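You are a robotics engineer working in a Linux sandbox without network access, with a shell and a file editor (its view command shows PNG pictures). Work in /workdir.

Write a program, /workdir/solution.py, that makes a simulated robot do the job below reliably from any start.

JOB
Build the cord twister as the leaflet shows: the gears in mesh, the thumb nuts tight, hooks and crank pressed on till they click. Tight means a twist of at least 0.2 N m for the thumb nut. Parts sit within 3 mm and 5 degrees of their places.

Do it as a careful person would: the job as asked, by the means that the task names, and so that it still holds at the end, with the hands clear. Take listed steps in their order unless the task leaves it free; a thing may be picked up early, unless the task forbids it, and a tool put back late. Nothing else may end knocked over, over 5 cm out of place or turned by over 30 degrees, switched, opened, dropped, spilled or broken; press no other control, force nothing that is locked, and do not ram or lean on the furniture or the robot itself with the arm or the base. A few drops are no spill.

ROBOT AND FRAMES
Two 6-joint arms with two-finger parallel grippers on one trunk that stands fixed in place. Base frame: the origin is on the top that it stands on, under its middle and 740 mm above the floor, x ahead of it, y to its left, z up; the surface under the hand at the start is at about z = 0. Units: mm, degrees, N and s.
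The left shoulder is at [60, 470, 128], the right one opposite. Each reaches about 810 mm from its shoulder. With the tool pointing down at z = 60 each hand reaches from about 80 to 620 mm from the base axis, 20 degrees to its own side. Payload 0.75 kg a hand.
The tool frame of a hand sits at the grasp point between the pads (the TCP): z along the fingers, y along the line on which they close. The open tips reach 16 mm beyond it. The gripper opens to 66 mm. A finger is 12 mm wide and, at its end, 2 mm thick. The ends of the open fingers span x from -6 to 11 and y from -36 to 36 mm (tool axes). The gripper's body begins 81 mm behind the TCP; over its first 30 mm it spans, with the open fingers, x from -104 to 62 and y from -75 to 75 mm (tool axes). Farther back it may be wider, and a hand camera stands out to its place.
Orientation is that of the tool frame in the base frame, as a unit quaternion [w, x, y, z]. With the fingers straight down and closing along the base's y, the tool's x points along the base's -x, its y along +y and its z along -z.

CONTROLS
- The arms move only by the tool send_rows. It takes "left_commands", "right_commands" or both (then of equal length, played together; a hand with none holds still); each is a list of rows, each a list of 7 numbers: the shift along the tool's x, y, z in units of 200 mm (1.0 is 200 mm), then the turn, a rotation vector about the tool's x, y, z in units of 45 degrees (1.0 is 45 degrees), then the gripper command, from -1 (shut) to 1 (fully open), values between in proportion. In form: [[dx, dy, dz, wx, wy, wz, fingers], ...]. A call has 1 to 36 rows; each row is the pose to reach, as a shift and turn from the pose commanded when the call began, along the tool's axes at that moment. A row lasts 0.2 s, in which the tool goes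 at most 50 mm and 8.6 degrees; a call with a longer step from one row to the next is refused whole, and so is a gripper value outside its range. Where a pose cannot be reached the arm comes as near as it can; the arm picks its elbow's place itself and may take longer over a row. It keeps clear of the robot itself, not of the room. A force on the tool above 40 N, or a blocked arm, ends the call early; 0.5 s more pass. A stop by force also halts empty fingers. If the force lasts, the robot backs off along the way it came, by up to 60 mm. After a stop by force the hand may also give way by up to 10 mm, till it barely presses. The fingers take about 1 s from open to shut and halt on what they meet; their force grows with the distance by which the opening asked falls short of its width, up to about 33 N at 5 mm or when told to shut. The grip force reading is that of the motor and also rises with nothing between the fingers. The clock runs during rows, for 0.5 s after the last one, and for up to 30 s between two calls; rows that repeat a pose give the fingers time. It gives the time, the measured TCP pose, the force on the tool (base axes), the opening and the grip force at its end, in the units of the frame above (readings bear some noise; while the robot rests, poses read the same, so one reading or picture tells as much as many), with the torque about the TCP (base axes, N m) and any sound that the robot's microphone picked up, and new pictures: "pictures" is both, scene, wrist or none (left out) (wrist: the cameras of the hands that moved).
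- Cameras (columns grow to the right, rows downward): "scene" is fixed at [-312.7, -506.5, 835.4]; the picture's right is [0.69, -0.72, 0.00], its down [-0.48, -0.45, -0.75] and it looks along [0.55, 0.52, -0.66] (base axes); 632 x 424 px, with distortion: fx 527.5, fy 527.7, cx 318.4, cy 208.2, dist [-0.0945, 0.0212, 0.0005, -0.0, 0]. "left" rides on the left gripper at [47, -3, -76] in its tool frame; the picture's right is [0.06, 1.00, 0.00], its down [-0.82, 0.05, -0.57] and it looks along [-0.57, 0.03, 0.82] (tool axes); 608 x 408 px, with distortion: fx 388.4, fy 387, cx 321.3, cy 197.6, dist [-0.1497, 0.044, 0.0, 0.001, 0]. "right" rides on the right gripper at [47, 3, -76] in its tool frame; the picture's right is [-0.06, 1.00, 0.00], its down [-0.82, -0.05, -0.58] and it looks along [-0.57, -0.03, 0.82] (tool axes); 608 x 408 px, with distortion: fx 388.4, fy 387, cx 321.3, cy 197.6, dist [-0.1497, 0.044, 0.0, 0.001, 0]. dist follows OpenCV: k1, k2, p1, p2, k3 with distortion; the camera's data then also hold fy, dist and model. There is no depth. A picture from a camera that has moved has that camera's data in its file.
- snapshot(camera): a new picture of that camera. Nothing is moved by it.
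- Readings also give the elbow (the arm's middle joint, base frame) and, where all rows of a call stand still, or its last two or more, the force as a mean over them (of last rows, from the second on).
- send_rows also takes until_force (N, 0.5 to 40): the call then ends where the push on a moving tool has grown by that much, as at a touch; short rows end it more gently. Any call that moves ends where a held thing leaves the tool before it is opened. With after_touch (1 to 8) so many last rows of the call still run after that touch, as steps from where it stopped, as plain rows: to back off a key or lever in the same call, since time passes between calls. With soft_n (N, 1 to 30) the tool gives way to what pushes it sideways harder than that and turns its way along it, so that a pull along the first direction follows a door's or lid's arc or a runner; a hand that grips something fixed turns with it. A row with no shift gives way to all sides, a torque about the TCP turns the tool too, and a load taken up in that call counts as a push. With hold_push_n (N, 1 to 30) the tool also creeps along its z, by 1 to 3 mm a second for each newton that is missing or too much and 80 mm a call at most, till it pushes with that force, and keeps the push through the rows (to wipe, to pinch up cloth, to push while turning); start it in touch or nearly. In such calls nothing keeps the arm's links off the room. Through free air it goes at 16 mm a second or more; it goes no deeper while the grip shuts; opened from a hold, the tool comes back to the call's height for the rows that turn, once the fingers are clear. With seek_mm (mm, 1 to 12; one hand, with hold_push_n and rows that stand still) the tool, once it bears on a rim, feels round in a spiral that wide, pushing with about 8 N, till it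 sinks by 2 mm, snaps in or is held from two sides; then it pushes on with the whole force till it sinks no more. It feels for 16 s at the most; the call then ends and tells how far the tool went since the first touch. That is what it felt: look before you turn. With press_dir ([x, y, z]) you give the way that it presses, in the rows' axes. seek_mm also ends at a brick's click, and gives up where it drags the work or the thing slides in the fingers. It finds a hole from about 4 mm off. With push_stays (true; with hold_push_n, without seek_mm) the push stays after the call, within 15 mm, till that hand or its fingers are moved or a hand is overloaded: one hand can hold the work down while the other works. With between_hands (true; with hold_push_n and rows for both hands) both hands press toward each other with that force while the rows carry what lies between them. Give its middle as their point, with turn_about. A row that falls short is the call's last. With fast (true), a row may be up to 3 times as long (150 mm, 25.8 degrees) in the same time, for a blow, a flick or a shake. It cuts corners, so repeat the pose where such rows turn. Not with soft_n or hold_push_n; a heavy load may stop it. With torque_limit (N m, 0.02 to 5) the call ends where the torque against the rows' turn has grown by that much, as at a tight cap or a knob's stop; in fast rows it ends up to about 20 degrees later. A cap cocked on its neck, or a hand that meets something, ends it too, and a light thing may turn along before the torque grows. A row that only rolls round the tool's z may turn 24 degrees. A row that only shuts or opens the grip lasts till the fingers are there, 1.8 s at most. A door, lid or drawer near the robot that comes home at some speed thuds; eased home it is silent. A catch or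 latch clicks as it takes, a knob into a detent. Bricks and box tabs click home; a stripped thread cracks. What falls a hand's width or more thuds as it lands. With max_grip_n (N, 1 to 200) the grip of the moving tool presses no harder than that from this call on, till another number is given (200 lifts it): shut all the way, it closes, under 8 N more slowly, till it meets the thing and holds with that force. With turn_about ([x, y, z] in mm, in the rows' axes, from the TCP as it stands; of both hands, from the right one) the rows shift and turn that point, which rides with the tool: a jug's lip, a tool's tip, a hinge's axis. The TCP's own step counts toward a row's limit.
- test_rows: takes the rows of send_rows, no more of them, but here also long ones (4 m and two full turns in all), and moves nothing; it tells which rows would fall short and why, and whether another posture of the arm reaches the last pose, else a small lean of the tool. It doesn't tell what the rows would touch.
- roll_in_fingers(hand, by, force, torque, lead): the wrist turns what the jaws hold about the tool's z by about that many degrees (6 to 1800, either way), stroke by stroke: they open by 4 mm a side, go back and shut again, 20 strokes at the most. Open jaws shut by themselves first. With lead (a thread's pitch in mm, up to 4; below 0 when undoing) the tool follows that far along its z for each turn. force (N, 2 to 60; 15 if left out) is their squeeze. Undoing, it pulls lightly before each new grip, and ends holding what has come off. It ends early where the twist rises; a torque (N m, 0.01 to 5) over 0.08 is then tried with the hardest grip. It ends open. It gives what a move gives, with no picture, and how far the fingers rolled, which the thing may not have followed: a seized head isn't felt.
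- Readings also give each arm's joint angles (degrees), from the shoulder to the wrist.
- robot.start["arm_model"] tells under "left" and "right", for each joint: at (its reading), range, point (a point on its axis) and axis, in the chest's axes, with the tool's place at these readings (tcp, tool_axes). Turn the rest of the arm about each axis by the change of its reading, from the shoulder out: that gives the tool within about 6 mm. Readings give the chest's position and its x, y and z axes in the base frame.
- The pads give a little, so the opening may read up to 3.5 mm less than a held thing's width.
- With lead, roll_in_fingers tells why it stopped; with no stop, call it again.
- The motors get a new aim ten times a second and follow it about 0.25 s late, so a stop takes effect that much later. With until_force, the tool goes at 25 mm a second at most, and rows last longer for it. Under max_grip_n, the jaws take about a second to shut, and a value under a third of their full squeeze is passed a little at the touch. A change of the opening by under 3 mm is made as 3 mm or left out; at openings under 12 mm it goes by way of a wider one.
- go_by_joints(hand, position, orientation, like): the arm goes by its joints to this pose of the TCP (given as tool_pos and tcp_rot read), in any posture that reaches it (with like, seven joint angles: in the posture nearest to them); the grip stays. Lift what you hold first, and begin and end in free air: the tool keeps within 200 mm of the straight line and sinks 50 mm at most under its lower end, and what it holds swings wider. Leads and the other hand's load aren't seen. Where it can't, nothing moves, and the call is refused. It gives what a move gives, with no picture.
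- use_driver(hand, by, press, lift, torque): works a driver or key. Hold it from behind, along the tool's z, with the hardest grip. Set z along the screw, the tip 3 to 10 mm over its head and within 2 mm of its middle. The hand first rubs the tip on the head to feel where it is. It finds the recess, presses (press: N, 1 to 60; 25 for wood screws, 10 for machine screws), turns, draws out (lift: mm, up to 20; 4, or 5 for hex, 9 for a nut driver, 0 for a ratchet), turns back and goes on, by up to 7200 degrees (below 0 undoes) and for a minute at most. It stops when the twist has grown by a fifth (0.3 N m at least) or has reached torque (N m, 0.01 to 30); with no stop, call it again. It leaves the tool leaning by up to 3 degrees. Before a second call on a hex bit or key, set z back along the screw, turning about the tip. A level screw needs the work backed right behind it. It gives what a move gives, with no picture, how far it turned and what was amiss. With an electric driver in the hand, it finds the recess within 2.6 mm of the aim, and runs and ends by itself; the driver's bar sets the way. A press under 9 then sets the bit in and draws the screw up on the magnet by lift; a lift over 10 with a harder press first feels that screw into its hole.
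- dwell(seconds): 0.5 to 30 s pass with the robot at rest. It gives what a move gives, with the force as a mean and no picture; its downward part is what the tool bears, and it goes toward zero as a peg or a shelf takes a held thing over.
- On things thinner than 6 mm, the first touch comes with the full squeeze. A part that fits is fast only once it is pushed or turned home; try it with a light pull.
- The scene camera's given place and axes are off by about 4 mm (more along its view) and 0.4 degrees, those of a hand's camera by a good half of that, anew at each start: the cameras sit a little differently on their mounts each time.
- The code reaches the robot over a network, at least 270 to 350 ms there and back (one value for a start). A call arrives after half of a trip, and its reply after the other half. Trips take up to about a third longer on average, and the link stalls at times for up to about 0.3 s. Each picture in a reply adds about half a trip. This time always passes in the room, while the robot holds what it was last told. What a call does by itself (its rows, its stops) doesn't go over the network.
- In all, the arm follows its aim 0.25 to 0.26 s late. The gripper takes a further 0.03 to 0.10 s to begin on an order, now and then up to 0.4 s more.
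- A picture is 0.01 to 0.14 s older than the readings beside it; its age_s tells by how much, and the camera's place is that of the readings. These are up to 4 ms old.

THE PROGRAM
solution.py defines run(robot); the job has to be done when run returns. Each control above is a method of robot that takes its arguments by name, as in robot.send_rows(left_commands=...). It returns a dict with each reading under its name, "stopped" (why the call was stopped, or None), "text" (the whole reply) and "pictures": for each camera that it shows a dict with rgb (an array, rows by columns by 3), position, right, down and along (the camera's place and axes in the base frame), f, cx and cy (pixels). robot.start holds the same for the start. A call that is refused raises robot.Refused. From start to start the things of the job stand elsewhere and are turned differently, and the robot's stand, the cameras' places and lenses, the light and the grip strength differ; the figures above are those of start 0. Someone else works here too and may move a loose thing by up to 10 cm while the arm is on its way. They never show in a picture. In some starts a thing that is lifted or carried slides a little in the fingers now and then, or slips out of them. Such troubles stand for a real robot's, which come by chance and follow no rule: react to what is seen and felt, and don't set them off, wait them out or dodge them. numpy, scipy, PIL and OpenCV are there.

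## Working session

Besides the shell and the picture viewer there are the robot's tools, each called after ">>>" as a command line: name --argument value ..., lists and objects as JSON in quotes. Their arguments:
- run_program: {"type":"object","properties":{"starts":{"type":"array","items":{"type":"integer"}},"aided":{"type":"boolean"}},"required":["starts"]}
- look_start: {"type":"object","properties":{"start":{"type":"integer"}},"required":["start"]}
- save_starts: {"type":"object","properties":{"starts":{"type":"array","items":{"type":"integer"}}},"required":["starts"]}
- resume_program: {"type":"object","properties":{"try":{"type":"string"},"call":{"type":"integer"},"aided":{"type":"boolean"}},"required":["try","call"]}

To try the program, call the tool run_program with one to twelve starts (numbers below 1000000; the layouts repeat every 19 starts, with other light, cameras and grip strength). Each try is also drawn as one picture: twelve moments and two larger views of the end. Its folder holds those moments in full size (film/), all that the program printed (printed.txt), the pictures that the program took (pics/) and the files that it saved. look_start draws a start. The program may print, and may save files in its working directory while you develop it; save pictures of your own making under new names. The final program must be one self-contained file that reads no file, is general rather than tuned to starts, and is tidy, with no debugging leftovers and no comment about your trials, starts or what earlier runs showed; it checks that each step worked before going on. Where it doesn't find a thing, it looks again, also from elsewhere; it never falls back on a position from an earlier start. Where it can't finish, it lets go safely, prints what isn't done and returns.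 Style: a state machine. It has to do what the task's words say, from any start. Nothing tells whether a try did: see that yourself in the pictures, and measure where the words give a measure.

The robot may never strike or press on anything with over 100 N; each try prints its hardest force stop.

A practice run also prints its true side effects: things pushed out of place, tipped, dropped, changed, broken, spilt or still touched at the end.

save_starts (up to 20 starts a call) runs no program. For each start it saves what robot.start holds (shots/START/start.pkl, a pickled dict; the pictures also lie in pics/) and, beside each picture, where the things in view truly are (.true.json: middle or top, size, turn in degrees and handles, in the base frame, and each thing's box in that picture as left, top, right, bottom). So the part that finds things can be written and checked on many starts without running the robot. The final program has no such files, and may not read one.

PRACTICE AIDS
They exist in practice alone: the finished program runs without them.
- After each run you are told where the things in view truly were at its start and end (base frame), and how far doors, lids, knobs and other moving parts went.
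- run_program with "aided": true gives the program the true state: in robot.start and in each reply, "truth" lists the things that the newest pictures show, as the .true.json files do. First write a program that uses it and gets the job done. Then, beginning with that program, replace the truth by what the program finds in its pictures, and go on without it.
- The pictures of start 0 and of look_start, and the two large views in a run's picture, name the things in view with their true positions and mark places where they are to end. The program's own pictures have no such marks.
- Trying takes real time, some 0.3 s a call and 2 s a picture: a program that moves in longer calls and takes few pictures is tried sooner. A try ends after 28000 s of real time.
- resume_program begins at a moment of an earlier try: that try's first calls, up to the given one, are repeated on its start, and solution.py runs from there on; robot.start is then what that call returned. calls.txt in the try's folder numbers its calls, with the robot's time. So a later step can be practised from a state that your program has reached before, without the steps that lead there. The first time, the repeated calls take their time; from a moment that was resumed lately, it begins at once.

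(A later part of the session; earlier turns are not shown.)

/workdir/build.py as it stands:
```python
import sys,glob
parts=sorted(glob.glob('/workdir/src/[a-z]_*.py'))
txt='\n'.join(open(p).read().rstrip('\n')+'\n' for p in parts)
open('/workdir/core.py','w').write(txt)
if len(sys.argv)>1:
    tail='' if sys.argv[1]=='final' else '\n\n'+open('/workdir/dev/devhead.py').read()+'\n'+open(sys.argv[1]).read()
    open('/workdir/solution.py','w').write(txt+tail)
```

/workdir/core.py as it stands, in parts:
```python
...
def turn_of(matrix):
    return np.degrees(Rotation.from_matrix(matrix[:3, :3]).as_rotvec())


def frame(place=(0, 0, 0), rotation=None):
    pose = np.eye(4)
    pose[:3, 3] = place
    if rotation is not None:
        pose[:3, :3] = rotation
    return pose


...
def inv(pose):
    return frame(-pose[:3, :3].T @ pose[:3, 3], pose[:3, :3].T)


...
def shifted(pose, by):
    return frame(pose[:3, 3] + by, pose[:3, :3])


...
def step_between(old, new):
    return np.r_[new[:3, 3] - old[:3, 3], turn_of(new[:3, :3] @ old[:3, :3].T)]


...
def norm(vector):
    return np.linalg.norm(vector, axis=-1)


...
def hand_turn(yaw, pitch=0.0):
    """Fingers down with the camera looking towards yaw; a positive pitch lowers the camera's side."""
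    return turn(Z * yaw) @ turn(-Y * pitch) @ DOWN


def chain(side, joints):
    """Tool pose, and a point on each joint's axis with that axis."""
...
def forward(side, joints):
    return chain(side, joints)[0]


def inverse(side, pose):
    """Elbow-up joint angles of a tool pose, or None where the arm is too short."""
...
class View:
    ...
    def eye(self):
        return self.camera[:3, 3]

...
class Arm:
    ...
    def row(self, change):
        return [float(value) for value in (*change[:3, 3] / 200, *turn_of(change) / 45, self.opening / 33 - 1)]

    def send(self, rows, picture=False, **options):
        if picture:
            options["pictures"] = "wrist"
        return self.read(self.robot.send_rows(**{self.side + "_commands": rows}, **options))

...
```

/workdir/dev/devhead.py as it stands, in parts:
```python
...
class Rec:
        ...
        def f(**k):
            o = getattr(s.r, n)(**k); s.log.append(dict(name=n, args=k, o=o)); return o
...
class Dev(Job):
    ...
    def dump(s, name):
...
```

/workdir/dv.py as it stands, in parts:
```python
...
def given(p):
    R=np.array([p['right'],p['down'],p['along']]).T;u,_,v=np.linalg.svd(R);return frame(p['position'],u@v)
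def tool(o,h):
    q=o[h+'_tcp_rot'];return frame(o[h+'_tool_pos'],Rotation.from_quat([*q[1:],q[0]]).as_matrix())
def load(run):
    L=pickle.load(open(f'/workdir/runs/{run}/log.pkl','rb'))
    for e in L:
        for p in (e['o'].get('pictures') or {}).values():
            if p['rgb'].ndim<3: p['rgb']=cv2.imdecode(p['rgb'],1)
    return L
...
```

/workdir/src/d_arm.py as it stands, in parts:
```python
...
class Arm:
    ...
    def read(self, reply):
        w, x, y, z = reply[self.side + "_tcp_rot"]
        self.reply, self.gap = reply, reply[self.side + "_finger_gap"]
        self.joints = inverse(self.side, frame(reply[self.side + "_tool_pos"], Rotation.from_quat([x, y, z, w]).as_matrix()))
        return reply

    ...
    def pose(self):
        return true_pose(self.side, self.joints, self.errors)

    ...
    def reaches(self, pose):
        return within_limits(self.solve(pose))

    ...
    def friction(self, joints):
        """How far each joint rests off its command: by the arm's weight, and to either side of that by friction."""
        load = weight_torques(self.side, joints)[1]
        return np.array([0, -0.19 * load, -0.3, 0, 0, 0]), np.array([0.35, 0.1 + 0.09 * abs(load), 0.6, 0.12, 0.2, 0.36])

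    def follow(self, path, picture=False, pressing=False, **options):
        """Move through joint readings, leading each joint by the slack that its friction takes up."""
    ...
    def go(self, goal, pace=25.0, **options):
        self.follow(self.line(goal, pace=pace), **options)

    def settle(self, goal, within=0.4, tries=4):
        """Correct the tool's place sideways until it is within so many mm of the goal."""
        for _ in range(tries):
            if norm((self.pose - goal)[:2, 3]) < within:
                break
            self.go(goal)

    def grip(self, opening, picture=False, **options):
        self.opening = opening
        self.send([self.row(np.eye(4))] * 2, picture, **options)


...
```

```bash
cd /workdir && cat > tmp/id.py <<'EOF'
from dv import *
for st in (3,9):
    O=pickle.load(open(f'runs/009_start{st}/id.pkl','rb'))
    for g in range(9):
        o=O[g*14:g*14+14];dc=np.array([x[3] for x in o]);dq=np.array([x[4] for x in o]);cr=np.array([x[5] for x in o])
        s=np.cumsum(dc-dq-cr,0)+cr;sg=np.sign(dc)
        up=np.array([s[1:][sg[1:,j]>0,j].mean() for j in range(6)]);dn=np.array([s[1:][sg[1:,j]<0,j].mean() for j in range(6)])
        r=s-np.where(sg>0,up,dn)
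        print(st,o[0][0],'n',o[0][1],'band',(up-dn)/2,'sd',r[1:].std(0),'creep',abs(cr[3::4]).mean(0),'W',o[0][6][1:3])
EOF
OMP_NUM_THREADS=1 python3 tmp/id.py
```

```text
3 (300, 130, 110) n 2 band [0.38 0.62 0.43 0.11 0.13 0.25] sd [0.09 0.07 0.07 0.13 0.13 0.18] creep [0.03 0.03 0.07 0.02 0.03 0.06] W [5.32 3.05]
3 (300, 130, 110) n 4 band [0.35 0.53 0.35 0.05 0.01 0.28] sd [0.06 0.13 0.25 0.12 0.24 0.18] creep [0.02 0.05 0.04 0.04 0.06 0.03] W [5.33 3.05]
3 (300, 130, 110) n 8 band [0.26 0.52 0.3  0.08 0.07 0.15] sd [0.04 0.12 0.1  0.09 0.11 0.12] creep [0.02 0.03 0.07 0.07 0.02 0.1 ] W [5.34 3.03]
3 (330, 400, 110) n 2 band [0.38 0.41 0.33 0.08 0.08 0.22] sd [0.12 0.12 0.09 0.12 0.18 0.18] creep [0.02 0.03 0.07 0.   0.05 0.03] W [3.02 2.91]
3 (330, 400, 110) n 4 band [0.34 0.4  0.41 0.06 0.05 0.16] sd [0.09 0.09 0.11 0.12 0.17 0.18] creep [0.03 0.03 0.08 0.01 0.05 0.07] W [3.05 2.93]
3 (330, 400, 110) n 8 band [0.34 0.38 0.39 0.03 0.08 0.21] sd [0.1  0.13 0.08 0.12 0.14 0.23] creep [0.04 0.04 0.04 0.06 0.05 0.06] W [3.06 2.91]
3 (430, 100, 110) n 2 band [0.34 0.74 0.43 0.11 0.12 0.26] sd [0.08 0.11 0.25 0.13 0.21 0.09] creep [0.05 0.04 0.07 0.   0.05 0.09] W [7.12 3.19]
3 (430, 100, 110) n 4 band [0.35 0.71 0.21 0.14 0.05 0.23] sd [0.11 0.16 0.32 0.16 0.21 0.13] creep [0.02 0.05 0.07 0.   0.03 0.02] W [7.12 3.18]
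3 (430, 100, 110) n 8 band [0.35 0.77 0.27 0.11 0.05 0.28] sd [0.07 0.11 0.22 0.14 0.26 0.17] creep [0.03 0.03 0.06 0.02 0.05 0.02] W [7.15 3.18]
9 (300, 130, 110) n 2 band [0.38 0.61 0.5  0.12 0.02 0.34] sd [0.09 0.12 0.15 0.09 0.18 0.12] creep [0.02 0.06 0.04 0.04 0.03 0.03] W [5.38 3.05]
9 (300, 130, 110) n 4 band [0.38 0.54 0.39 0.09 0.03 0.35] sd [0.07 0.08 0.11 0.12 0.09 0.12] creep [0.02 0.03 0.03 0.02 0.06 0.03] W [5.34 3.05]
9 (300, 130, 110) n 8 band [0.37 0.56 0.4  0.06 0.01 0.19] sd [0.09 0.08 0.13 0.11 0.12 0.1 ] creep [0.03 0.05 0.07 0.02 0.04 0.04] W [5.36 3.02]
9 (330, 400, 110) n 2 band [0.33 0.41 0.36 0.11 0.08 0.28] sd [0.1  0.14 0.09 0.07 0.12 0.18] creep [0.02 0.06 0.04 0.03 0.06 0.06] W [3.02 2.92]
9 (330, 400, 110) n 4 band [0.38 0.39 0.44 0.07 0.05 0.25] sd [0.09 0.14 0.12 0.11 0.13 0.24] creep [0.03 0.02 0.08 0.02 0.02 0.04] W [3.01 2.92]
9 (330, 400, 110) n 8 band [0.29 0.4  0.42 0.09 0.01 0.2 ] sd [0.14 0.08 0.1  0.15 0.15 0.2 ] creep [0.03 0.03 0.08 0.01 0.06 0.04] W [3.07 2.91]
9 (430, 100, 110) n 2 band [0.32 0.77 0.18 0.07 0.12 0.26] sd [0.09 0.16 0.33 0.11 0.27 0.11] creep [0.02 0.05 0.07 0.02 0.05 0.03] W [7.15 3.19]
9 (430, 100, 110) n 4 band [0.31 0.72 0.23 0.14 0.15 0.25] sd [0.07 0.11 0.2  0.15 0.2  0.07] creep [0.02 0.04 0.06 0.   0.05 0.02] W [7.14 3.18]
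9 (430, 100, 110) n 8 band [0.29 0.65 0.24 0.1  0.07 0.27] sd [0.06 0.14 0.3  0.16 0.25 0.14] creep [0.02 0.05 0.12 0.02 0.12 0.05] W [7.16 3.17]
```

```bash
cd /workdir && cat > tmp/id.py <<'EOF'
from dv import *
O=pickle.load(open(f'runs/009_start9/id.pkl','rb'))
for g in (6,8):
    o=O[g*14:g*14+14];dc=np.array([x[3] for x in o]);dq=np.array([x[4] for x in o]);cr=np.array([x[5] for x in o])
    s=np.cumsum(dc-dq-cr,0)+cr
    for k in range(14): print(dc[k],dq[k],s[k])
    print()
L=pickle.load(open(f'runs/008_start3/log.pkl','rb'));p=L[41]['o']['pictures']['left'];print({k:v for k,v in p.items() if k!='rgb'});print({k:v for k,v in L[41]['o'].items() if k not in('pictures','text','truth')})
EOF
OMP_NUM_THREADS=1 python3 tmp/id.py
```

```text
[1.12 1.75 1.62 0.38 0.5  0.93] [0.5  1.86 0.47 0.48 0.52 0.96] [ 0.63 -0.11  1.16 -0.1  -0.02 -0.03]
[ 0.06 -1.46  0.31  0.15  0.15 -1.03] [ 0.19 -0.06  0.44 -0.02  0.24 -0.17] [ 0.5  -1.51  1.03  0.07 -0.12 -0.89]
[ 0.14 -0.17 -1.4   0.07  0.31 -0.31] [ 0.04  0.07 -0.86  0.22  0.28 -0.69] [ 0.59 -1.74  0.5  -0.08 -0.09 -0.51]
[ 0.17 -0.26  1.58  0.07  0.09  1.02] [ 0.32 -0.41  1.05 -0.01 -0.29  0.79] [ 0.44 -1.59  1.02  0.01  0.29 -0.28]
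[ 0.29  1.55 -1.45 -0.38  0.18  0.08] [ 0.04  0.17 -0.72 -0.15  0.61  0.06] [ 0.68 -0.15  0.22 -0.23 -0.13 -0.27]
[ 0.07  0.24  1.58  0.39 -0.63  0.3 ] [ 0.18  0.22  0.79  0.13 -0.71  0.05] [ 0.57 -0.14  1.01  0.04 -0.04 -0.02]
[ 0.26 -1.71 -1.43  0.25 -0.33  0.06] [ 0.18  0.11 -1.88  0.3   0.52  0.28] [ 0.66 -1.96  1.46 -0.02 -0.89 -0.24]
[-1.14  1.69 -0.17 -0.49 -0.33  0.07] [-0.58  0.27  0.09 -0.23 -0.7   0.04] [ 0.1  -0.54  1.2  -0.27 -0.52 -0.21]
[-0.09 -1.74  1.43  0.62 -0.32  0.06] [-0.   -0.4   1.23  0.32 -0.7   0.06] [ 0.02 -1.94  1.49  0.03 -0.19 -0.2 ]
[ 1.19 -0.17 -1.61 -0.44  0.55  0.11] [ 0.56 -0.33 -0.55 -0.32  0.49 -0.02] [ 0.66 -1.77  0.44 -0.09 -0.12 -0.07]
[-1.03  1.74  1.47  0.41 -0.58 -1.01] [-0.21  0.03  0.73  0.1  -0.71 -0.34] [-0.17 -0.06  1.17  0.22  0.01 -0.74]
[-0.25  0.07 -1.6  -0.64  0.7   0.79] [-0.23  0.39 -1.09 -0.5   0.98  0.19] [-0.19 -0.38  0.66  0.09 -0.27 -0.14]
[ 1.1  -1.47  1.63  0.64 -0.6   0.07] [ 0.47 -0.07  1.08  0.69 -0.84  0.28] [ 0.48 -1.74  1.17 -0.02  0.08 -0.31]
[0.05 1.58 0.14 0.08 0.67 0.15] [-0.03 -0.11  0.4   0.15  0.52 -0.04] [ 0.57 -0.05  0.9  -0.08  0.24 -0.12]

[1.12 1.75 1.62 0.38 0.5  0.93] [0.89 0.76 0.73 0.02 0.51 1.39] [ 0.24  0.99  0.9   0.35 -0.01 -0.47]
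[ 0.09  0.19  0.3  -0.49 -0.63  0.08] [ 0.03  0.39 -0.04 -0.09 -0.15  0.04] [ 0.29  0.78  1.24 -0.04 -0.49 -0.43]
[ 0.16 -1.61  0.28  0.59  0.7   0.14] [ 0.06 -0.18  0.55  0.56  0.38 -0.11] [ 0.39 -0.64  0.97 -0.01 -0.17 -0.19]
[ 0.22 -0.11  0.15  0.28  0.16  0.28] [ 0.3  -0.18  0.17 -0.02  0.11  0.41] [ 0.31 -0.57  0.95  0.29 -0.12 -0.32]
[-1.09 -0.33  0.13  0.12 -0.75 -1.06] [-0.48 -0.4   0.36 -0.02 -0.83 -0.48] [-0.33 -0.44  0.62  0.43 -0.   -0.82]
[-0.13  1.51 -1.63 -0.54  0.58  0.81] [-0.26  0.41 -1.53  0.04  1.02  0.  ] [-0.19  0.67  0.52 -0.14 -0.44 -0.01]
[-0.15 -1.63  1.43  0.52 -0.68 -0.88] [-0.22  0.02  0.24  0.19 -0.42 -0.29] [-0.11 -0.98  1.7   0.19 -0.7  -0.6 ]
[-0.12 -0.08  0.22  0.33  0.46 -0.31] [-0.01 -0.52  1.01  0.31 -0.34 -0.16] [-0.22 -0.54  0.92  0.2   0.09 -0.75]
[ 1.16  1.61  0.19  0.19 -0.65  0.86] [ 0.59  0.29  0.65  0.04 -0.7   0.35] [ 0.38  0.73  0.57  0.3  -0.07 -0.21]
[-1.23  0.12 -1.47 -0.43 -0.07  0.24] [-0.63  0.2  -1.16 -0.07 -0.05  0.12] [-0.22  0.65  0.26 -0.07 -0.09 -0.09]
[-0.17  0.32  1.35  0.44  0.68  0.1 ] [-0.12  0.19  0.76 -0.02  0.53  0.24] [-0.27  0.78  0.85  0.4   0.05 -0.23]
[ 1.02 -1.72 -1.37  0.31  0.14 -0.85] [ 0.3  -0.3  -0.88  0.46  0.13 -0.46] [ 0.45 -0.64  0.36  0.25  0.06 -0.62]
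[ 0.28 -0.19 -0.22 -0.45  0.34  0.91] [ 0.38 -0.21 -0.14 -0.61  0.33  0.2 ] [ 0.33 -0.64  0.42  0.41 -0.03  0.07]
[-1.06  1.58 -0.16  0.6   0.34  0.3 ] [-0.56  0.54 -0.7   0.81  0.89  0.36] [-0.17  0.4   0.96  0.2  -0.58  0.  ]

{'position': array([182.2, 491. , 158.2]), 'right': array([-0.32,  0.95, -0.04]), 'down': array([0.78, 0.28, 0.57]), 'along': array([ 0.55,  0.15, -0.82]), 'f': 388.4, 'cx': 321.3, 'cy': 197.6, 'fy': 387.0, 'dist': array([-0.15,  0.04,  0.  ,  0.  ,  0.  ]), 'model': 'radial', 'age_s': 0.096}
{'stopped': None, 'time': 201.4, 'left_tool_pos': [227.0, 503.3, 81.6], 'left_tcp_rot': [-0.001, -0.13, 0.991, -0.019], 'left_ft_force': [0.0, 0.1, 2.1], 'left_torque': [-0.07, 0.07, -0.09], 'left_finger_gap': 65.9, 'left_grip_force': 0.2, 'left_joint angles': [-13.7, -29.3, 0.0, 146.6, 2.3, 63.2, 0.1], 'left_elbow': [-31.9, 447.9, 419.1], 'right_tool_pos': [268.6, -420.2, 216.4], 'right_tcp_rot': [-0.003, -0.017, 1.0, -0.004], 'right_ft_force': [3.8, 0.3, 1.8], 'right_torque': [0.12, -0.06, 0.07], 'right_finger_gap': 65.9, 'right_grip_force': 0.1, 'right_joint angles': [13.8, -27.2, 0.0, 118.3, -0.4, 89.3, 11.7], 'right_elbow': [-21.9, -490.1, 422.0], "left joints allow a turn about the tool's z of": [170.0, -170.0], 'chest position': [0.1, -0.1, 127.8], 'chest axes': [[1.0, 0.0, 0.0], [0.0, 1.0, 0.0], [0.0, 0.0, 1.0]]}
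```

```bash
cd /workdir && cat > tmp/id.py <<'EOF'
from dv import *
np.set_printoptions(precision=3)
L=pickle.load(open(f'runs/008_start3/log.pkl','rb'))
for i in list(range(38,56))+list(range(150,160)): o=L[i]['o'];print(i,o['right_tool_pos'],o['right_tcp_rot'],o['right_joint angles'],inverse('right',tool(o,'right')).round(2))
D=[];M=[]
for e in L:
    o=e['o'];j=np.array(o['left_joint angles'])[[0,1,3,4,5,6]];D.append(j-inverse('left',tool(o,'left')))
    p=(o.get('pictures') or {}).get('left')
    if p: m=inv(tool(o,'left'))@given(p);M.append(np.r_[m[:3,3],turn_of(m)])
print(np.mean(D,0),np.std(D,0));print(np.std(M,0));print(p, repr(L[41]['o']['pictures']['left']['right'].tolist()),L[41]['o']['pictures']['left']['position'].tolist())
EOF
OMP_NUM_THREADS=1 python3 tmp/id.py | cut -c1-220
```

```text
38 [203.6, -8.7, 119.0] [0.144, -0.565, 0.806, 0.103] [73.0, 14.0, 0.0, 95.3, -1.1, 50.4, 3.4] [73.06 13.86 95.3  -1.11 50.47  3.56]
39 [340.4, -71.2, 198.3] [-0.08, 0.812, -0.568, -0.106] [49.6, 19.8, 0.0, 70.1, 13.1, 82.2, -61.3] [ 49.61  19.75  70.03  13.08  82.28 -61.3 ]
40 [268.9, -420.1, 216.6] [-0.003, -0.018, 1.0, -0.003] [13.8, -27.1, 0.0, 118.3, -0.4, 89.3, 11.7] [ 13.68 -27.19 118.28  -0.26  89.33  11.62]
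41 [268.6, -420.2, 216.4] [-0.003, -0.017, 1.0, -0.004] [13.8, -27.2, 0.0, 118.3, -0.4, 89.3, 11.7] [ 13.77 -27.24 118.35  -0.37  89.33  11.83]
42 [268.4, -420.3, 216.3] [-0.003, -0.017, 1.0, -0.005] [13.8, -27.2, 0.0, 118.4, -0.4, 89.3, 11.7] [ 13.86 -27.26 118.38  -0.48  89.34  11.92]
43 [268.3, -420.1, 216.0] [-0.003, -0.017, 1.0, -0.005] [13.8, -27.2, 0.0, 118.4, -0.4, 89.3, 11.7] [ 13.92 -27.27 118.45  -0.48  89.29  11.98]
44 [268.2, -420.2, 215.9] [-0.003, -0.017, 1.0, -0.005] [13.8, -27.2, 0.0, 118.4, -0.4, 89.3, 11.7] [ 13.9  -27.3  118.48  -0.48  89.27  11.96]
45 [268.1, -420.3, 215.8] [-0.003, -0.017, 1.0, -0.005] [13.8, -27.2, 0.0, 118.4, -0.4, 89.3, 11.7] [ 13.88 -27.32 118.52  -0.48  89.26  11.94]
46 [268.0, -420.3, 215.7] [-0.003, -0.017, 1.0, -0.005] [13.7, -27.2, 0.0, 118.5, -0.4, 89.3, 11.7] [ 13.89 -27.34 118.55  -0.48  89.25  11.95]
47 [267.9, -420.4, 215.7] [-0.003, -0.017, 1.0, -0.005] [13.7, -27.2, 0.0, 118.5, -0.4, 89.3, 11.7] [ 13.87 -27.36 118.57  -0.48  89.25  11.93]
48 [267.8, -420.4, 215.6] [-0.003, -0.017, 1.0, -0.005] [13.7, -27.2, 0.0, 118.5, -0.4, 89.3, 11.7] [ 13.88 -27.38 118.6   -0.48  89.24  11.94]
49 [267.4, -420.8, 215.6] [-0.004, -0.016, 1.0, -0.005] [13.7, -27.3, 0.0, 118.6, -0.4, 89.3, 11.8] [ 13.77 -27.4  118.62  -0.46  89.36  11.95]
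50 [267.3, -420.9, 215.5] [-0.004, -0.016, 1.0, -0.005] [13.7, -27.3, 0.0, 118.6, -0.4, 89.4, 11.8] [ 13.75 -27.42 118.65  -0.46  89.34  11.93]
51 [267.3, -420.9, 215.5] [-0.004, -0.016, 1.0, -0.005] [13.7, -27.3, 0.0, 118.6, -0.4, 89.3, 11.8] [ 13.75 -27.42 118.65  -0.46  89.34  11.93]
52 [267.3, -421.0, 215.5] [-0.004, -0.016, 1.0, -0.005] [13.7, -27.3, 0.0, 118.6, -0.4, 89.3, 11.8] [ 13.73 -27.43 118.65  -0.46  89.34  11.9 ]
53 [267.3, -421.0, 215.5] [-0.004, -0.016, 1.0, -0.005] [13.7, -27.3, 0.0, 118.6, -0.4, 89.3, 11.8] [ 13.73 -27.43 118.65  -0.46  89.34  11.9 ]
54 [267.2, -421.0, 215.5] [-0.004, -0.016, 1.0, -0.005] [13.7, -27.3, 0.0, 118.6, -0.4, 89.3, 11.8] [ 13.73 -27.44 118.67  -0.46  89.35  11.91]
55 [267.2, -421.1, 215.5] [-0.004, -0.016, 1.0, -0.005] [13.7, -27.3, 0.0, 118.6, -0.4, 89.3, 11.8] [ 13.71 -27.45 118.67  -0.46  89.35  11.88]
150 [267.2, -421.8, 215.8] [-0.003, -0.014, 1.0, -0.005] [13.5, -27.5, 0.0, 118.6, -0.5, 89.3, 11.9] [ 13.55 -27.56 118.69  -0.48  89.33  11.95]
151 [267.2, -421.8, 215.8] [-0.003, -0.014, 1.0, -0.005] [13.5, -27.5, 0.0, 118.6, -0.5, 89.3, 11.9] [ 13.55 -27.56 118.69  -0.48  89.33  11.95]
152 [267.2, -421.8, 215.8] [-0.003, -0.014, 1.0, -0.005] [13.5, -27.5, 0.0, 118.6, -0.5, 89.3, 11.9] [ 13.55 -27.56 118.69  -0.48  89.33  11.95]
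153 [267.2, -421.8, 215.8] [-0.003, -0.014, 1.0, -0.005] [13.5, -27.5, 0.0, 118.6, -0.5, 89.3, 11.9] [ 13.55 -27.56 118.69  -0.48  89.33  11.95]
154 [267.2, -421.8, 215.8] [-0.003, -0.014, 1.0, -0.005] [13.5, -27.5, 0.0, 118.6, -0.5, 89.3, 11.9] [ 13.55 -27.56 118.69  -0.48  89.33  11.95]
155 [267.2, -421.8, 215.8] [-0.003, -0.014, 1.0, -0.005] [13.5, -27.5, 0.0, 118.6, -0.5, 89.3, 11.9] [ 13.55 -27.56 118.69  -0.48  89.33  11.95]
156 [267.2, -421.8, 215.8] [-0.003, -0.014, 1.0, -0.005] [13.5, -27.5, 0.0, 118.6, -0.5, 89.3, 11.9] [ 13.55 -27.56 118.69  -0.48  89.33  11.95]
157 [267.2, -421.8, 215.8] [-0.003, -0.014, 1.0, -0.005] [13.5, -27.5, 0.0, 118.6, -0.5, 89.3, 11.9] [ 13.55 -27.56 118.69  -0.48  89.33  11.95]
158 [267.2, -421.8, 215.8] [-0.003, -0.014, 1.0, -0.005] [13.5, -27.5, 0.0, 118.6, -0.5, 89.3, 11.9] [ 13.55 -27.56 118.69  -0.48  89.33  11.95]
159 [267.2, -421.8, 215.8] [-0.003, -0.014, 1.0, -0.005] [13.5, -27.5, 0.0, 118.6, -0.5, 89.3, 11.9] [ 13.55 -27.56 118.69  -0.48  89.33  11.95]
[ 76.547   0.115  -0.083   2.997  -0.001 -12.205] [48.142  0.053  0.07   4.561  0.078 71.937]
[0.183 0.203 0.133 0.071 0.074 0.051]
{'position': array([220.5, 224.9, 222.3]), 'right': array([ 0.806,  0.591, -0.027]), 'down': array([ 0.546, -0.727,  0.417]), 'along': array([ 0.227, -0.35 , -0.909]), 'f': 388.4, 'cx': 321.3, 'cy': 197.6, 'fy': 387.0, '
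```

```bash
cd /workdir && python3 - <<'EOF'
p='src/d_arm.py';s=open(p).read()
s=s.replace("np.array([0.35, 0.1 + 0.09 * abs(load), 0.6, 0.12, 0.2, 0.36])","np.array([0.33, 0.1 + 0.085 * abs(load), 0.4, 0.07, 0.07, 0.24])")
old=s[s.index("    def settle("):s.index("    def grip(")]
new='''    def settle(self, goal, within=0.3, tries=3):
        """Correct the tool's place sideways with the wrist alone, whose joints have next to no friction."""
        for _ in range(tries):
            tool, points, axes = chain(self.side, self.joints)
            miss = step_between(self.pose, goal)[[0, 1, 5]]
            if norm(miss[:2]) < within and abs(miss[2]) < within:
                break
            slopes = np.c_[np.radians(np.cross(axes[3:], tool[:3, 3] - points[3:]))[:, :2], axes[3:, 2]].T
            self.follow([self.joints + np.r_[0, 0, 0, np.clip(np.linalg.lstsq(slopes, miss, rcond=0.02)[0], -2, 2)]])

'''
s=s.replace(old,new);open(p,'w').write(s)
EOF
cat > dev/e3.py <<'EOF'
def run(robot):
    robot = Rec(robot); arm = Arm(robot, 'left'); rng = np.random.default_rng(1); out = []
    for place, yaw, pitch in (((300, 130, 110), -50, 0), ((330, 400, 110), 0, 0), ((430, 100, 110), -40, 0), ((150, 250, 110), 0, 0), ((300, 130, 110), 30, -40)):
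        for k in range(5):
            goal = frame(place + rng.uniform(-20, 20, 3), hand_turn(yaw + rng.uniform(-30, 30), pitch)); r = []
            if not arm.reaches(goal): continue
            arm.go(shifted(goal, rng.uniform(-30, 30, 3) + Z * 60)); 
            for h in (25, 10, 5):
                arm.go(shifted(goal, Z * h), pace=12); r.append(step_between(shifted(goal, Z * h), arm.pose))
            for i in range(2):
                arm.settle(goal, 0, 1); r.append(step_between(shifted(goal, Z * 5), arm.pose))
            for h in (1.5, -4):
                arm.go(shifted(arm.pose, Z * (goal[2, 3] + h - arm.pose[2, 3])), pace=6); r.append(step_between(shifted(goal, Z * h), arm.pose))
                for i in range(2):
                    arm.settle(goal, 0, 1); r.append(step_between(shifted(goal, Z * h), arm.pose))
            out.append(r)
    _pickle.dump(np.array(out), open('id.pkl', 'wb')); print('ok')
EOF
python3 build.py dev/e3.py
```

```text
(no output)
```

>>> run_program --starts '[3]' --aided true

```text
start 3: the program crashed; ended at 209 s after 144 calls; force stops 0; side effects: none; picture: runs/010_start3/film.png
truly, at the start (base frame, mm): twister base middle [272.0, 140.0, 29.0], turned -85.0 degrees; middle gear middle [222.0, 508.0, 11.0], turned -104.0 degrees; crank gear middle [211.0, 410.0, 21.0], turned 64.0 degrees; small gear middle [461.0, 243.0, 21.0], turned 106.0 degrees; spacer sleeve middle [454.0, 6.0, 13.0], turned -75.0 degrees; small gear middle [409.0, 539.0, 21.0], turned -161.0 degrees; spacer sleeve middle [282.0, 404.0, 13.0], turned -16.0 degrees; small gear middle [449.0, 306.0, 21.0], turned 15.0 degrees; spacer sleeve middle [396.0, 320.0, 13.0], turned 67.0 degrees; cover plate middle [194.0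, -160.0, 13.0], turned 61.0 degrees; thumb nut middle [286.0, 354.0, 7.0], turned -171.0 degrees; cord hook middle [410.0, -144.0, 6.0], turned 2.0 degrees; thumb nut middle [387.0, 255.0, 7.0], turned 79.0 degrees; cord hook middle [428.0, 66.0, 8.0], turned -159.0 degrees; cord hook middle [452.0, 149.0, 8.0], turned 34.0 degrees; hand crank middle [490.0, -182.0, 9.0], turned -104.0 degrees
truly, at the end (base frame, mm): twister base middle [272.0, 140.0, 29.0], turned -85.0 degrees; middle gear middle [222.0, 508.0, 11.0], turned -104.0 degrees; crank gear middle [211.0, 410.0, 21.0], turned 64.0 degrees; small gear middle [461.0, 243.0, 21.0], turned 106.0 degrees; spacer sleeve middle [454.0, 6.0, 13.0], turned -75.0 degrees; small gear middle [409.0, 539.0, 21.0], turned -161.0 degrees; spacer sleeve middle [282.0, 404.0, 13.0], turned -16.0 degrees; small gear middle [449.0, 306.0, 21.0], turned 15.0 degrees; spacer sleeve middle [396.0, 320.0, 13.0], turned 67.0 degrees; cover plate middle [194.0, -160.0, 13.0], turned 61.0 degrees; thumb nut middle [286.0, 354.0, 7.0], turned -171.0 degrees; cord hook middle [410.0, -144.0, 6.0], turned 2.0 degrees; thumb nut middle [387.0, 255.0, 7.0], turned 79.0 degrees; cord hook middle [428.0, 66.0, 8.0], turned -159.0 degrees; thumb nut middle [122.0, 27.0, 7.0], turned -167.0 degrees; cord hook middle [452.0, 149.0, 8.0], turned 34.0 degrees
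Traceback (most recent call last):
  File "solution.py", line 1477, in run
    arm.go(shifted(goal, rng.uniform(-30, 30, 3) + Z * 60));
    ~~~~~~^^^^^^^^^^^^^^^^^^^^^^^^^^^^^^^^^^^^^^^^^^^^^^^^^
  File "solution.py", line 643, in go
    self.follow(self.line(goal, pace=pace), **options)
    ~~~~~~~~~~~^^^^^^^^^^^^^^^^^^^^^^^^^^^^^^^^^^^^^^^
  File "solution.py", line 610, in follow
    raise Trouble("out of reach")
<run_path>.Trouble: out of reach
```

```bash
cd /workdir && python3 -c "
from dv import *
O=pickle.load(open(sorted(glob.glob('runs/*/id.pkl'))[-1],'rb'));print(O.shape)
print('rms');print(np.sqrt((O**2).mean(0)));print(norm(O[:,:,:2]));print(O[:,:,2])"
```

```text
Traceback (most recent call last):
  File "<string>", line 3, in <module>
    O=pickle.load(open(sorted(glob.glob('runs/*/id.pkl'))[-1],'rb'));print(O.shape)
                                                                           ^^^^^^^
AttributeError: 'list' object has no attribute 'shape'
```

```bash
cd /workdir && sed -i 's/(430, 100, 110), -40/(400, 130, 80), -40/; s/if not arm.reaches(goal): continue/if not arm.reaches(shifted(goal, Z * 60)): continue/; s/rng.uniform(-30, 30, 3) + Z \* 60/rng.uniform(-15, 15, 3) + Z * 50/' dev/e3.py && python3 build.py dev/e3.py
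```

```text
(no output)
```

>>> run_program --starts '[3]' --aided true

```text
start 3: the program ran to its end; ended at 427 s after 300 calls; force stops 0; side effects: none; picture: runs/011_start3/film.png
truly, at the start (base frame, mm): twister base middle [272.0, 140.0, 29.0], turned -85.0 degrees; middle gear middle [222.0, 508.0, 11.0], turned -104.0 degrees; crank gear middle [211.0, 410.0, 21.0], turned 64.0 degrees; small gear middle [461.0, 243.0, 21.0], turned 106.0 degrees; spacer sleeve middle [454.0, 6.0, 13.0], turned -75.0 degrees; small gear middle [409.0, 539.0, 21.0], turned -161.0 degrees; spacer sleeve middle [282.0, 404.0, 13.0], turned -16.0 degrees; small gear middle [449.0, 306.0, 21.0], turned 15.0 degrees; spacer sleeve middle [396.0, 320.0, 13.0], turned 67.0 degrees; cover plate middle [194.0, -160.0, 13.0], turned 61.0 degrees; thumb nut middle [286.0, 354.0, 7.0], turned -171.0 degrees; cord hook middle [410.0, -144.0, 6.0], turned 2.0 degrees; thumb nut middle [387.0, 255.0, 7.0], turned 79.0 degrees; cord hook middle [428.0, 66.0, 8.0], turned -159.0 degrees; cord hook middle [452.0, 149.0, 8.0], turned 34.0 degrees; hand crank middle [490.0, -182.0, 9.0], turned -104.0 degrees
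truly, at the end (base frame, mm): twister base middle [272.0, 140.0, 29.0], turned -85.0 degrees; middle gear middle [222.0, 508.0, 11.0], turned -104.0 degrees; crank gear middle [211.0, 410.0, 21.0], turned 64.0 degrees; small gear middle [461.0, 243.0, 21.0], turned 106.0 degrees; spacer sleeve middle [454.0, 6.0, 13.0], turned -75.0 degrees; small gear middle [409.0, 539.0, 21.0], turned -161.0 degrees; spacer sleeve middle [282.0, 404.0, 13.0], turned -16.0 degrees; small gear middle [449.0, 306.0, 21.0], turned 15.0 degrees; spacer sleeve middle [396.0, 320.0, 13.0], turned 67.0 degrees; cover plate middle [194.0, -160.0, 13.0], turned 61.0 degrees; thumb nut middle [286.0, 354.0, 7.0], turned -171.0 degrees; thumb nut middle [387.0, 255.0, 7.0], turned 79.0 degrees; cord hook middle [428.0, 66.0, 8.0], turned -159.0 degrees; thumb nut middle [122.0, 27.0, 7.0], turned -167.0 degrees; cord hook middle [452.0, 149.0, 8.0], turned 34.0 degrees; hand crank middle [490.0, -182.0, 9.0], turned -104.0 degrees
ok
```

```bash
cd /workdir && python3 -c "
from dv import *
O=pickle.load(open(sorted(glob.glob('runs/*/id.pkl'))[-1],'rb'));print(O.shape)
print('rms');print(np.sqrt((O**2).mean(0)));print(norm(O[:,:,:2]));print(O[:,:,2])"
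```

```text
(25, 11, 6)
rms
[[0.73 0.94 1.38 0.21 0.21 0.15]
 [0.57 0.63 0.67 0.18 0.22 0.19]
 [0.48 0.56 0.63 0.17 0.17 0.19]
 [0.5  0.52 1.27 0.33 0.19 0.16]
 [0.54 0.5  1.92 0.32 0.26 0.22]
 [0.52 0.73 1.07 0.32 0.29 0.24]
 [0.57 0.57 0.92 0.26 0.26 0.14]
 [0.46 0.51 0.92 0.3  0.33 0.25]
 [0.74 0.85 1.85 0.33 0.36 0.25]
 [0.55 0.52 1.2  0.39 0.31 0.14]
 [0.49 0.63 1.01 0.36 0.38 0.18]]
[[0.79 1.24 0.46 1.   0.83 1.14 0.49 0.83 0.33 0.32 0.56]
 [1.34 1.36 0.46 0.31 1.61 1.47 0.69 0.73 3.08 0.64 0.28]
 [1.18 0.92 0.51 0.95 1.31 1.82 1.14 0.97 1.2  0.28 0.35]
 [0.81 0.95 0.34 1.38 0.7  0.62 1.68 0.52 0.81 0.93 0.11]
 [0.37 0.28 0.77 0.17 0.35 0.2  0.27 1.11 1.02 1.51 0.98]
 [1.13 1.14 0.08 1.02 0.76 0.26 0.07 0.36 0.07 0.92 0.92]
 [1.24 1.24 0.84 1.01 0.52 0.73 0.4  0.81 1.52 0.96 0.35]
 [1.82 0.88 0.31 0.4  0.28 0.8  0.33 0.22 0.57 0.65 1.07]
 [0.53 0.59 0.74 0.72 0.51 0.83 0.83 0.94 0.76 0.18 0.82]
 [1.32 0.56 0.56 0.46 0.56 0.7  0.15 0.28 0.53 0.64 0.69]
 [2.92 0.85 0.55 0.72 0.38 1.05 0.76 0.41 0.41 0.51 0.92]
 [1.46 0.93 0.55 0.73 0.65 1.45 1.15 0.45 0.86 0.71 0.35]
 [0.16 0.68 0.35 0.34 1.37 1.45 0.27 0.48 2.27 0.5  0.58]
 [0.89 1.06 1.02 0.37 0.47 0.62 0.47 0.64 0.65 0.45 0.97]
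 [1.45 0.15 0.5  0.22 0.57 0.7  1.04 0.88 1.24 1.42 0.78]
 [0.46 0.33 0.43 0.53 0.32 0.66 0.48 0.57 0.83 0.76 1.3 ]
 [0.74 0.61 1.32 1.43 0.4  0.75 0.23 0.33 0.36 0.35 1.3 ]
 [1.31 0.49 1.06 0.56 0.69 0.62 0.84 1.04 0.71 0.06 1.22]
 [0.9  0.36 0.23 0.53 0.53 0.39 0.48 0.79 1.46 1.11 1.41]
 [1.26 0.76 0.85 0.14 0.42 0.53 0.53 0.52 0.81 0.89 0.53]
 [0.97 1.1  1.17 0.02 0.1  0.69 0.84 0.49 0.34 0.49 0.76]
 [1.12 0.63 0.96 0.78 1.08 1.   1.41 0.39 1.17 0.85 0.46]
 [0.84 0.37 0.35 0.67 0.62 0.48 0.92 0.71 1.21 0.4  0.03]
 [0.26 0.57 0.62 0.31 0.48 0.56 1.14 1.13 0.45 0.73 0.09]
 [1.07 1.34 1.42 0.83 0.73 0.68 0.89 0.38 0.63 0.49 0.75]]
[[-0.02  0.39  0.   -1.49 -1.49  0.8  -0.49 -0.89  1.81  1.02  0.52]
 [ 2.33 -1.04  0.65 -1.15 -3.24  0.26  0.14  0.14  3.32  2.76  1.45]
 [ 0.87  1.47 -0.82 -2.71 -3.91  1.96  2.16  2.16 -0.21 -0.42 -0.52]
 [ 0.11  1.11 -0.09 -2.37 -3.28  0.12 -0.1  -0.18  2.81  0.72  0.32]
 [ 1.99 -0.39  0.6  -0.89 -1.09  1.01  0.51  0.21  0.72 -0.87 -1.78]
 [ 2.03 -0.04  0.36 -0.54 -1.33  0.37  0.06 -0.93  1.57  0.18 -0.12]
 [ 1.08 -0.7   0.01 -0.39 -0.7   1.    0.11  0.01  1.01 -0.28 -0.29]
 [ 0.36  0.18 -0.02 -0.51 -0.91  0.19 -0.61 -0.71  0.49 -0.3  -0.7 ]
 [ 0.88 -0.3  -0.19 -0.69 -1.6   1.5   0.51  0.41  2.01  0.71  0.62]
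 [ 0.32  1.15 -0.94 -1.04 -1.84  0.76  0.26 -0.74  2.56  0.97  0.77]
 [ 1.6  -0.56 -0.08 -0.08 -0.07  0.34 -1.17 -1.17  1.73  0.84 -0.06]
 [ 2.25  0.33 -0.76 -2.76 -2.96 -1.55 -1.67 -1.76  3.53  3.23  2.74]
 [ 0.58 -0.12  1.49  0.49 -1.5   1.   -0.71 -0.52  1.76  0.59  0.39]
 [ 1.75  0.87 -0.44 -1.14 -1.44  1.16  0.56 -0.03  1.76  0.37  0.17]
 [ 1.97  0.17 -0.62 -0.52 -0.33 -0.02 -0.41 -0.73  1.67 -0.6  -0.92]
 [ 0.22 -0.45 -0.74 -0.84 -1.24  1.06 -0.04 -0.14  1.27  0.27  0.27]
 [-0.06 -0.14 -0.14 -1.12 -1.53  1.47  0.68  0.58  0.88  0.68  0.09]
 [ 0.04 -0.54  1.26  0.27  0.07  0.97  0.78  0.56  1.07 -0.52 -1.01]
 [ 1.73 -0.14 -0.33 -0.53 -0.83  0.57  0.17 -0.03  1.07  0.19 -0.01]
 [ 1.56  0.88 -0.31 -2.3  -2.4   1.    0.8   0.7   1.1   0.8   0.5 ]
 [ 1.06 -0.45  0.06 -0.84 -1.54  1.16  0.76  0.36  1.47  1.27  0.37]
 [ 1.15  0.09  0.3  -1.   -2.6   0.9   1.18  0.29  1.99  1.4   1.59]
 [ 1.13 -0.46 -1.05 -1.25 -3.15  0.15 -0.44 -0.66  3.14  2.35  1.85]
 [ 2.64 -0.66  0.45 -0.25 -0.25  1.54 -0.95 -1.44  0.65 -0.94 -1.34]
 [-0.06 -1.03 -0.53 -0.44 -0.64  1.96  2.27  2.06  1.26  0.86  0.57]]
```

```bash
cd /workdir && cat > dev/e3.py <<'EOF'
def run(robot):
    robot = Rec(robot); arm = Arm(robot, 'left'); f = open('notes.txt', 'w')
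    goal = frame((300, 130, 110), hand_turn(-50)); arm.go(shifted(goal, Z * 30)); arm.go(goal, pace=8)
    def do(tag, dq=None, dx=None, n=1):
        q0 = arm.joints; T0 = forward('left', q0)
        T1 = forward('left', q0 + dq) if dq is not None else shifted(T0, dx)
        arm.send([arm.row(inv(T0) @ T1)] * 2)
        print(tag, 'cmd', step_between(T0, T1), 'got', step_between(T0, forward('left', arm.joints)), 'dq', arm.joints - q0, arm.reply['left_ft_force'], file=f)
    for k in range(5): do('null', dq=np.zeros(6))
    for j in (4, 3, 5):
        for s in (1, -1):
            for k in range(7): do('j%d' % j, dq=np.eye(6)[j] * 0.2 * s)
    for ax in (X, Y, -Z, Z):
        for k in range(12): do('x', dx=ax * 0.7)
    f.close()
EOF
python3 build.py dev/e3.py
```

```text
(no output)
```

>>> run_program --starts '[3]' --aided true

```text
start 3: the program ran to its end; ended at 124 s after 97 calls; force stops 0; side effects: none; picture: runs/012_start3/film.png
truly, at the start (base frame, mm): twister base middle [272.0, 140.0, 29.0], turned -85.0 degrees; middle gear middle [222.0, 508.0, 11.0], turned -104.0 degrees; crank gear middle [211.0, 410.0, 21.0], turned 64.0 degrees; small gear middle [461.0, 243.0, 21.0], turned 106.0 degrees; spacer sleeve middle [454.0, 6.0, 13.0], turned -75.0 degrees; small gear middle [409.0, 539.0, 21.0], turned -161.0 degrees; spacer sleeve middle [282.0, 404.0, 13.0], turned -16.0 degrees; small gear middle [449.0, 306.0, 21.0], turned 15.0 degrees; spacer sleeve middle [396.0, 320.0, 13.0], turned 67.0 degrees; cover plate middle [194.0, -160.0, 13.0], turned 61.0 degrees; thumb nut middle [286.0, 354.0, 7.0], turned -171.0 degrees; cord hook middle [410.0, -144.0, 6.0], turned 2.0 degrees; thumb nut middle [387.0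, 255.0, 7.0], turned 79.0 degrees; cord hook middle [428.0, 66.0, 8.0], turned -159.0 degrees; cord hook middle [452.0, 149.0, 8.0], turned 34.0 degrees; hand crank middle [490.0, -182.0, 9.0], turned -104.0 degrees
truly, at the end (base frame, mm): twister base middle [272.0, 140.0, 29.0], turned -85.0 degrees; middle gear middle [222.0, 508.0, 11.0], turned -104.0 degrees; crank gear middle [211.0, 410.0, 21.0], turned 64.0 degrees; small gear middle [461.0, 243.0, 21.0], turned 106.0 degrees; spacer sleeve middle [454.0, 6.0, 13.0], turned -75.0 degrees; small gear middle [409.0, 539.0, 21.0], turned -161.0 degrees; spacer sleeve middle [282.0, 404.0, 13.0], turned -16.0 degrees; small gear middle [449.0, 306.0, 21.0], turned 15.0 degrees; spacer sleeve middle [396.0, 320.0, 13.0], turned 67.0 degrees; cover plate middle [194.0, -160.0, 13.0], turned 61.0 degrees; thumb nut middle [286.0, 354.0, 7.0], turned -171.0 degrees; thumb nut middle [387.0, 255.0, 7.0], turned 79.0 degrees; cord hook middle [428.0, 66.0, 8.0], turned -159.0 degrees; thumb nut middle [122.0, 27.0, 7.0], turned -167.0 degrees; cord hook middle [452.0, 149.0, 8.0], turned 34.0 degrees; hand crank middle [490.0, -182.0, 9.0], turned -104.0 degrees
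```

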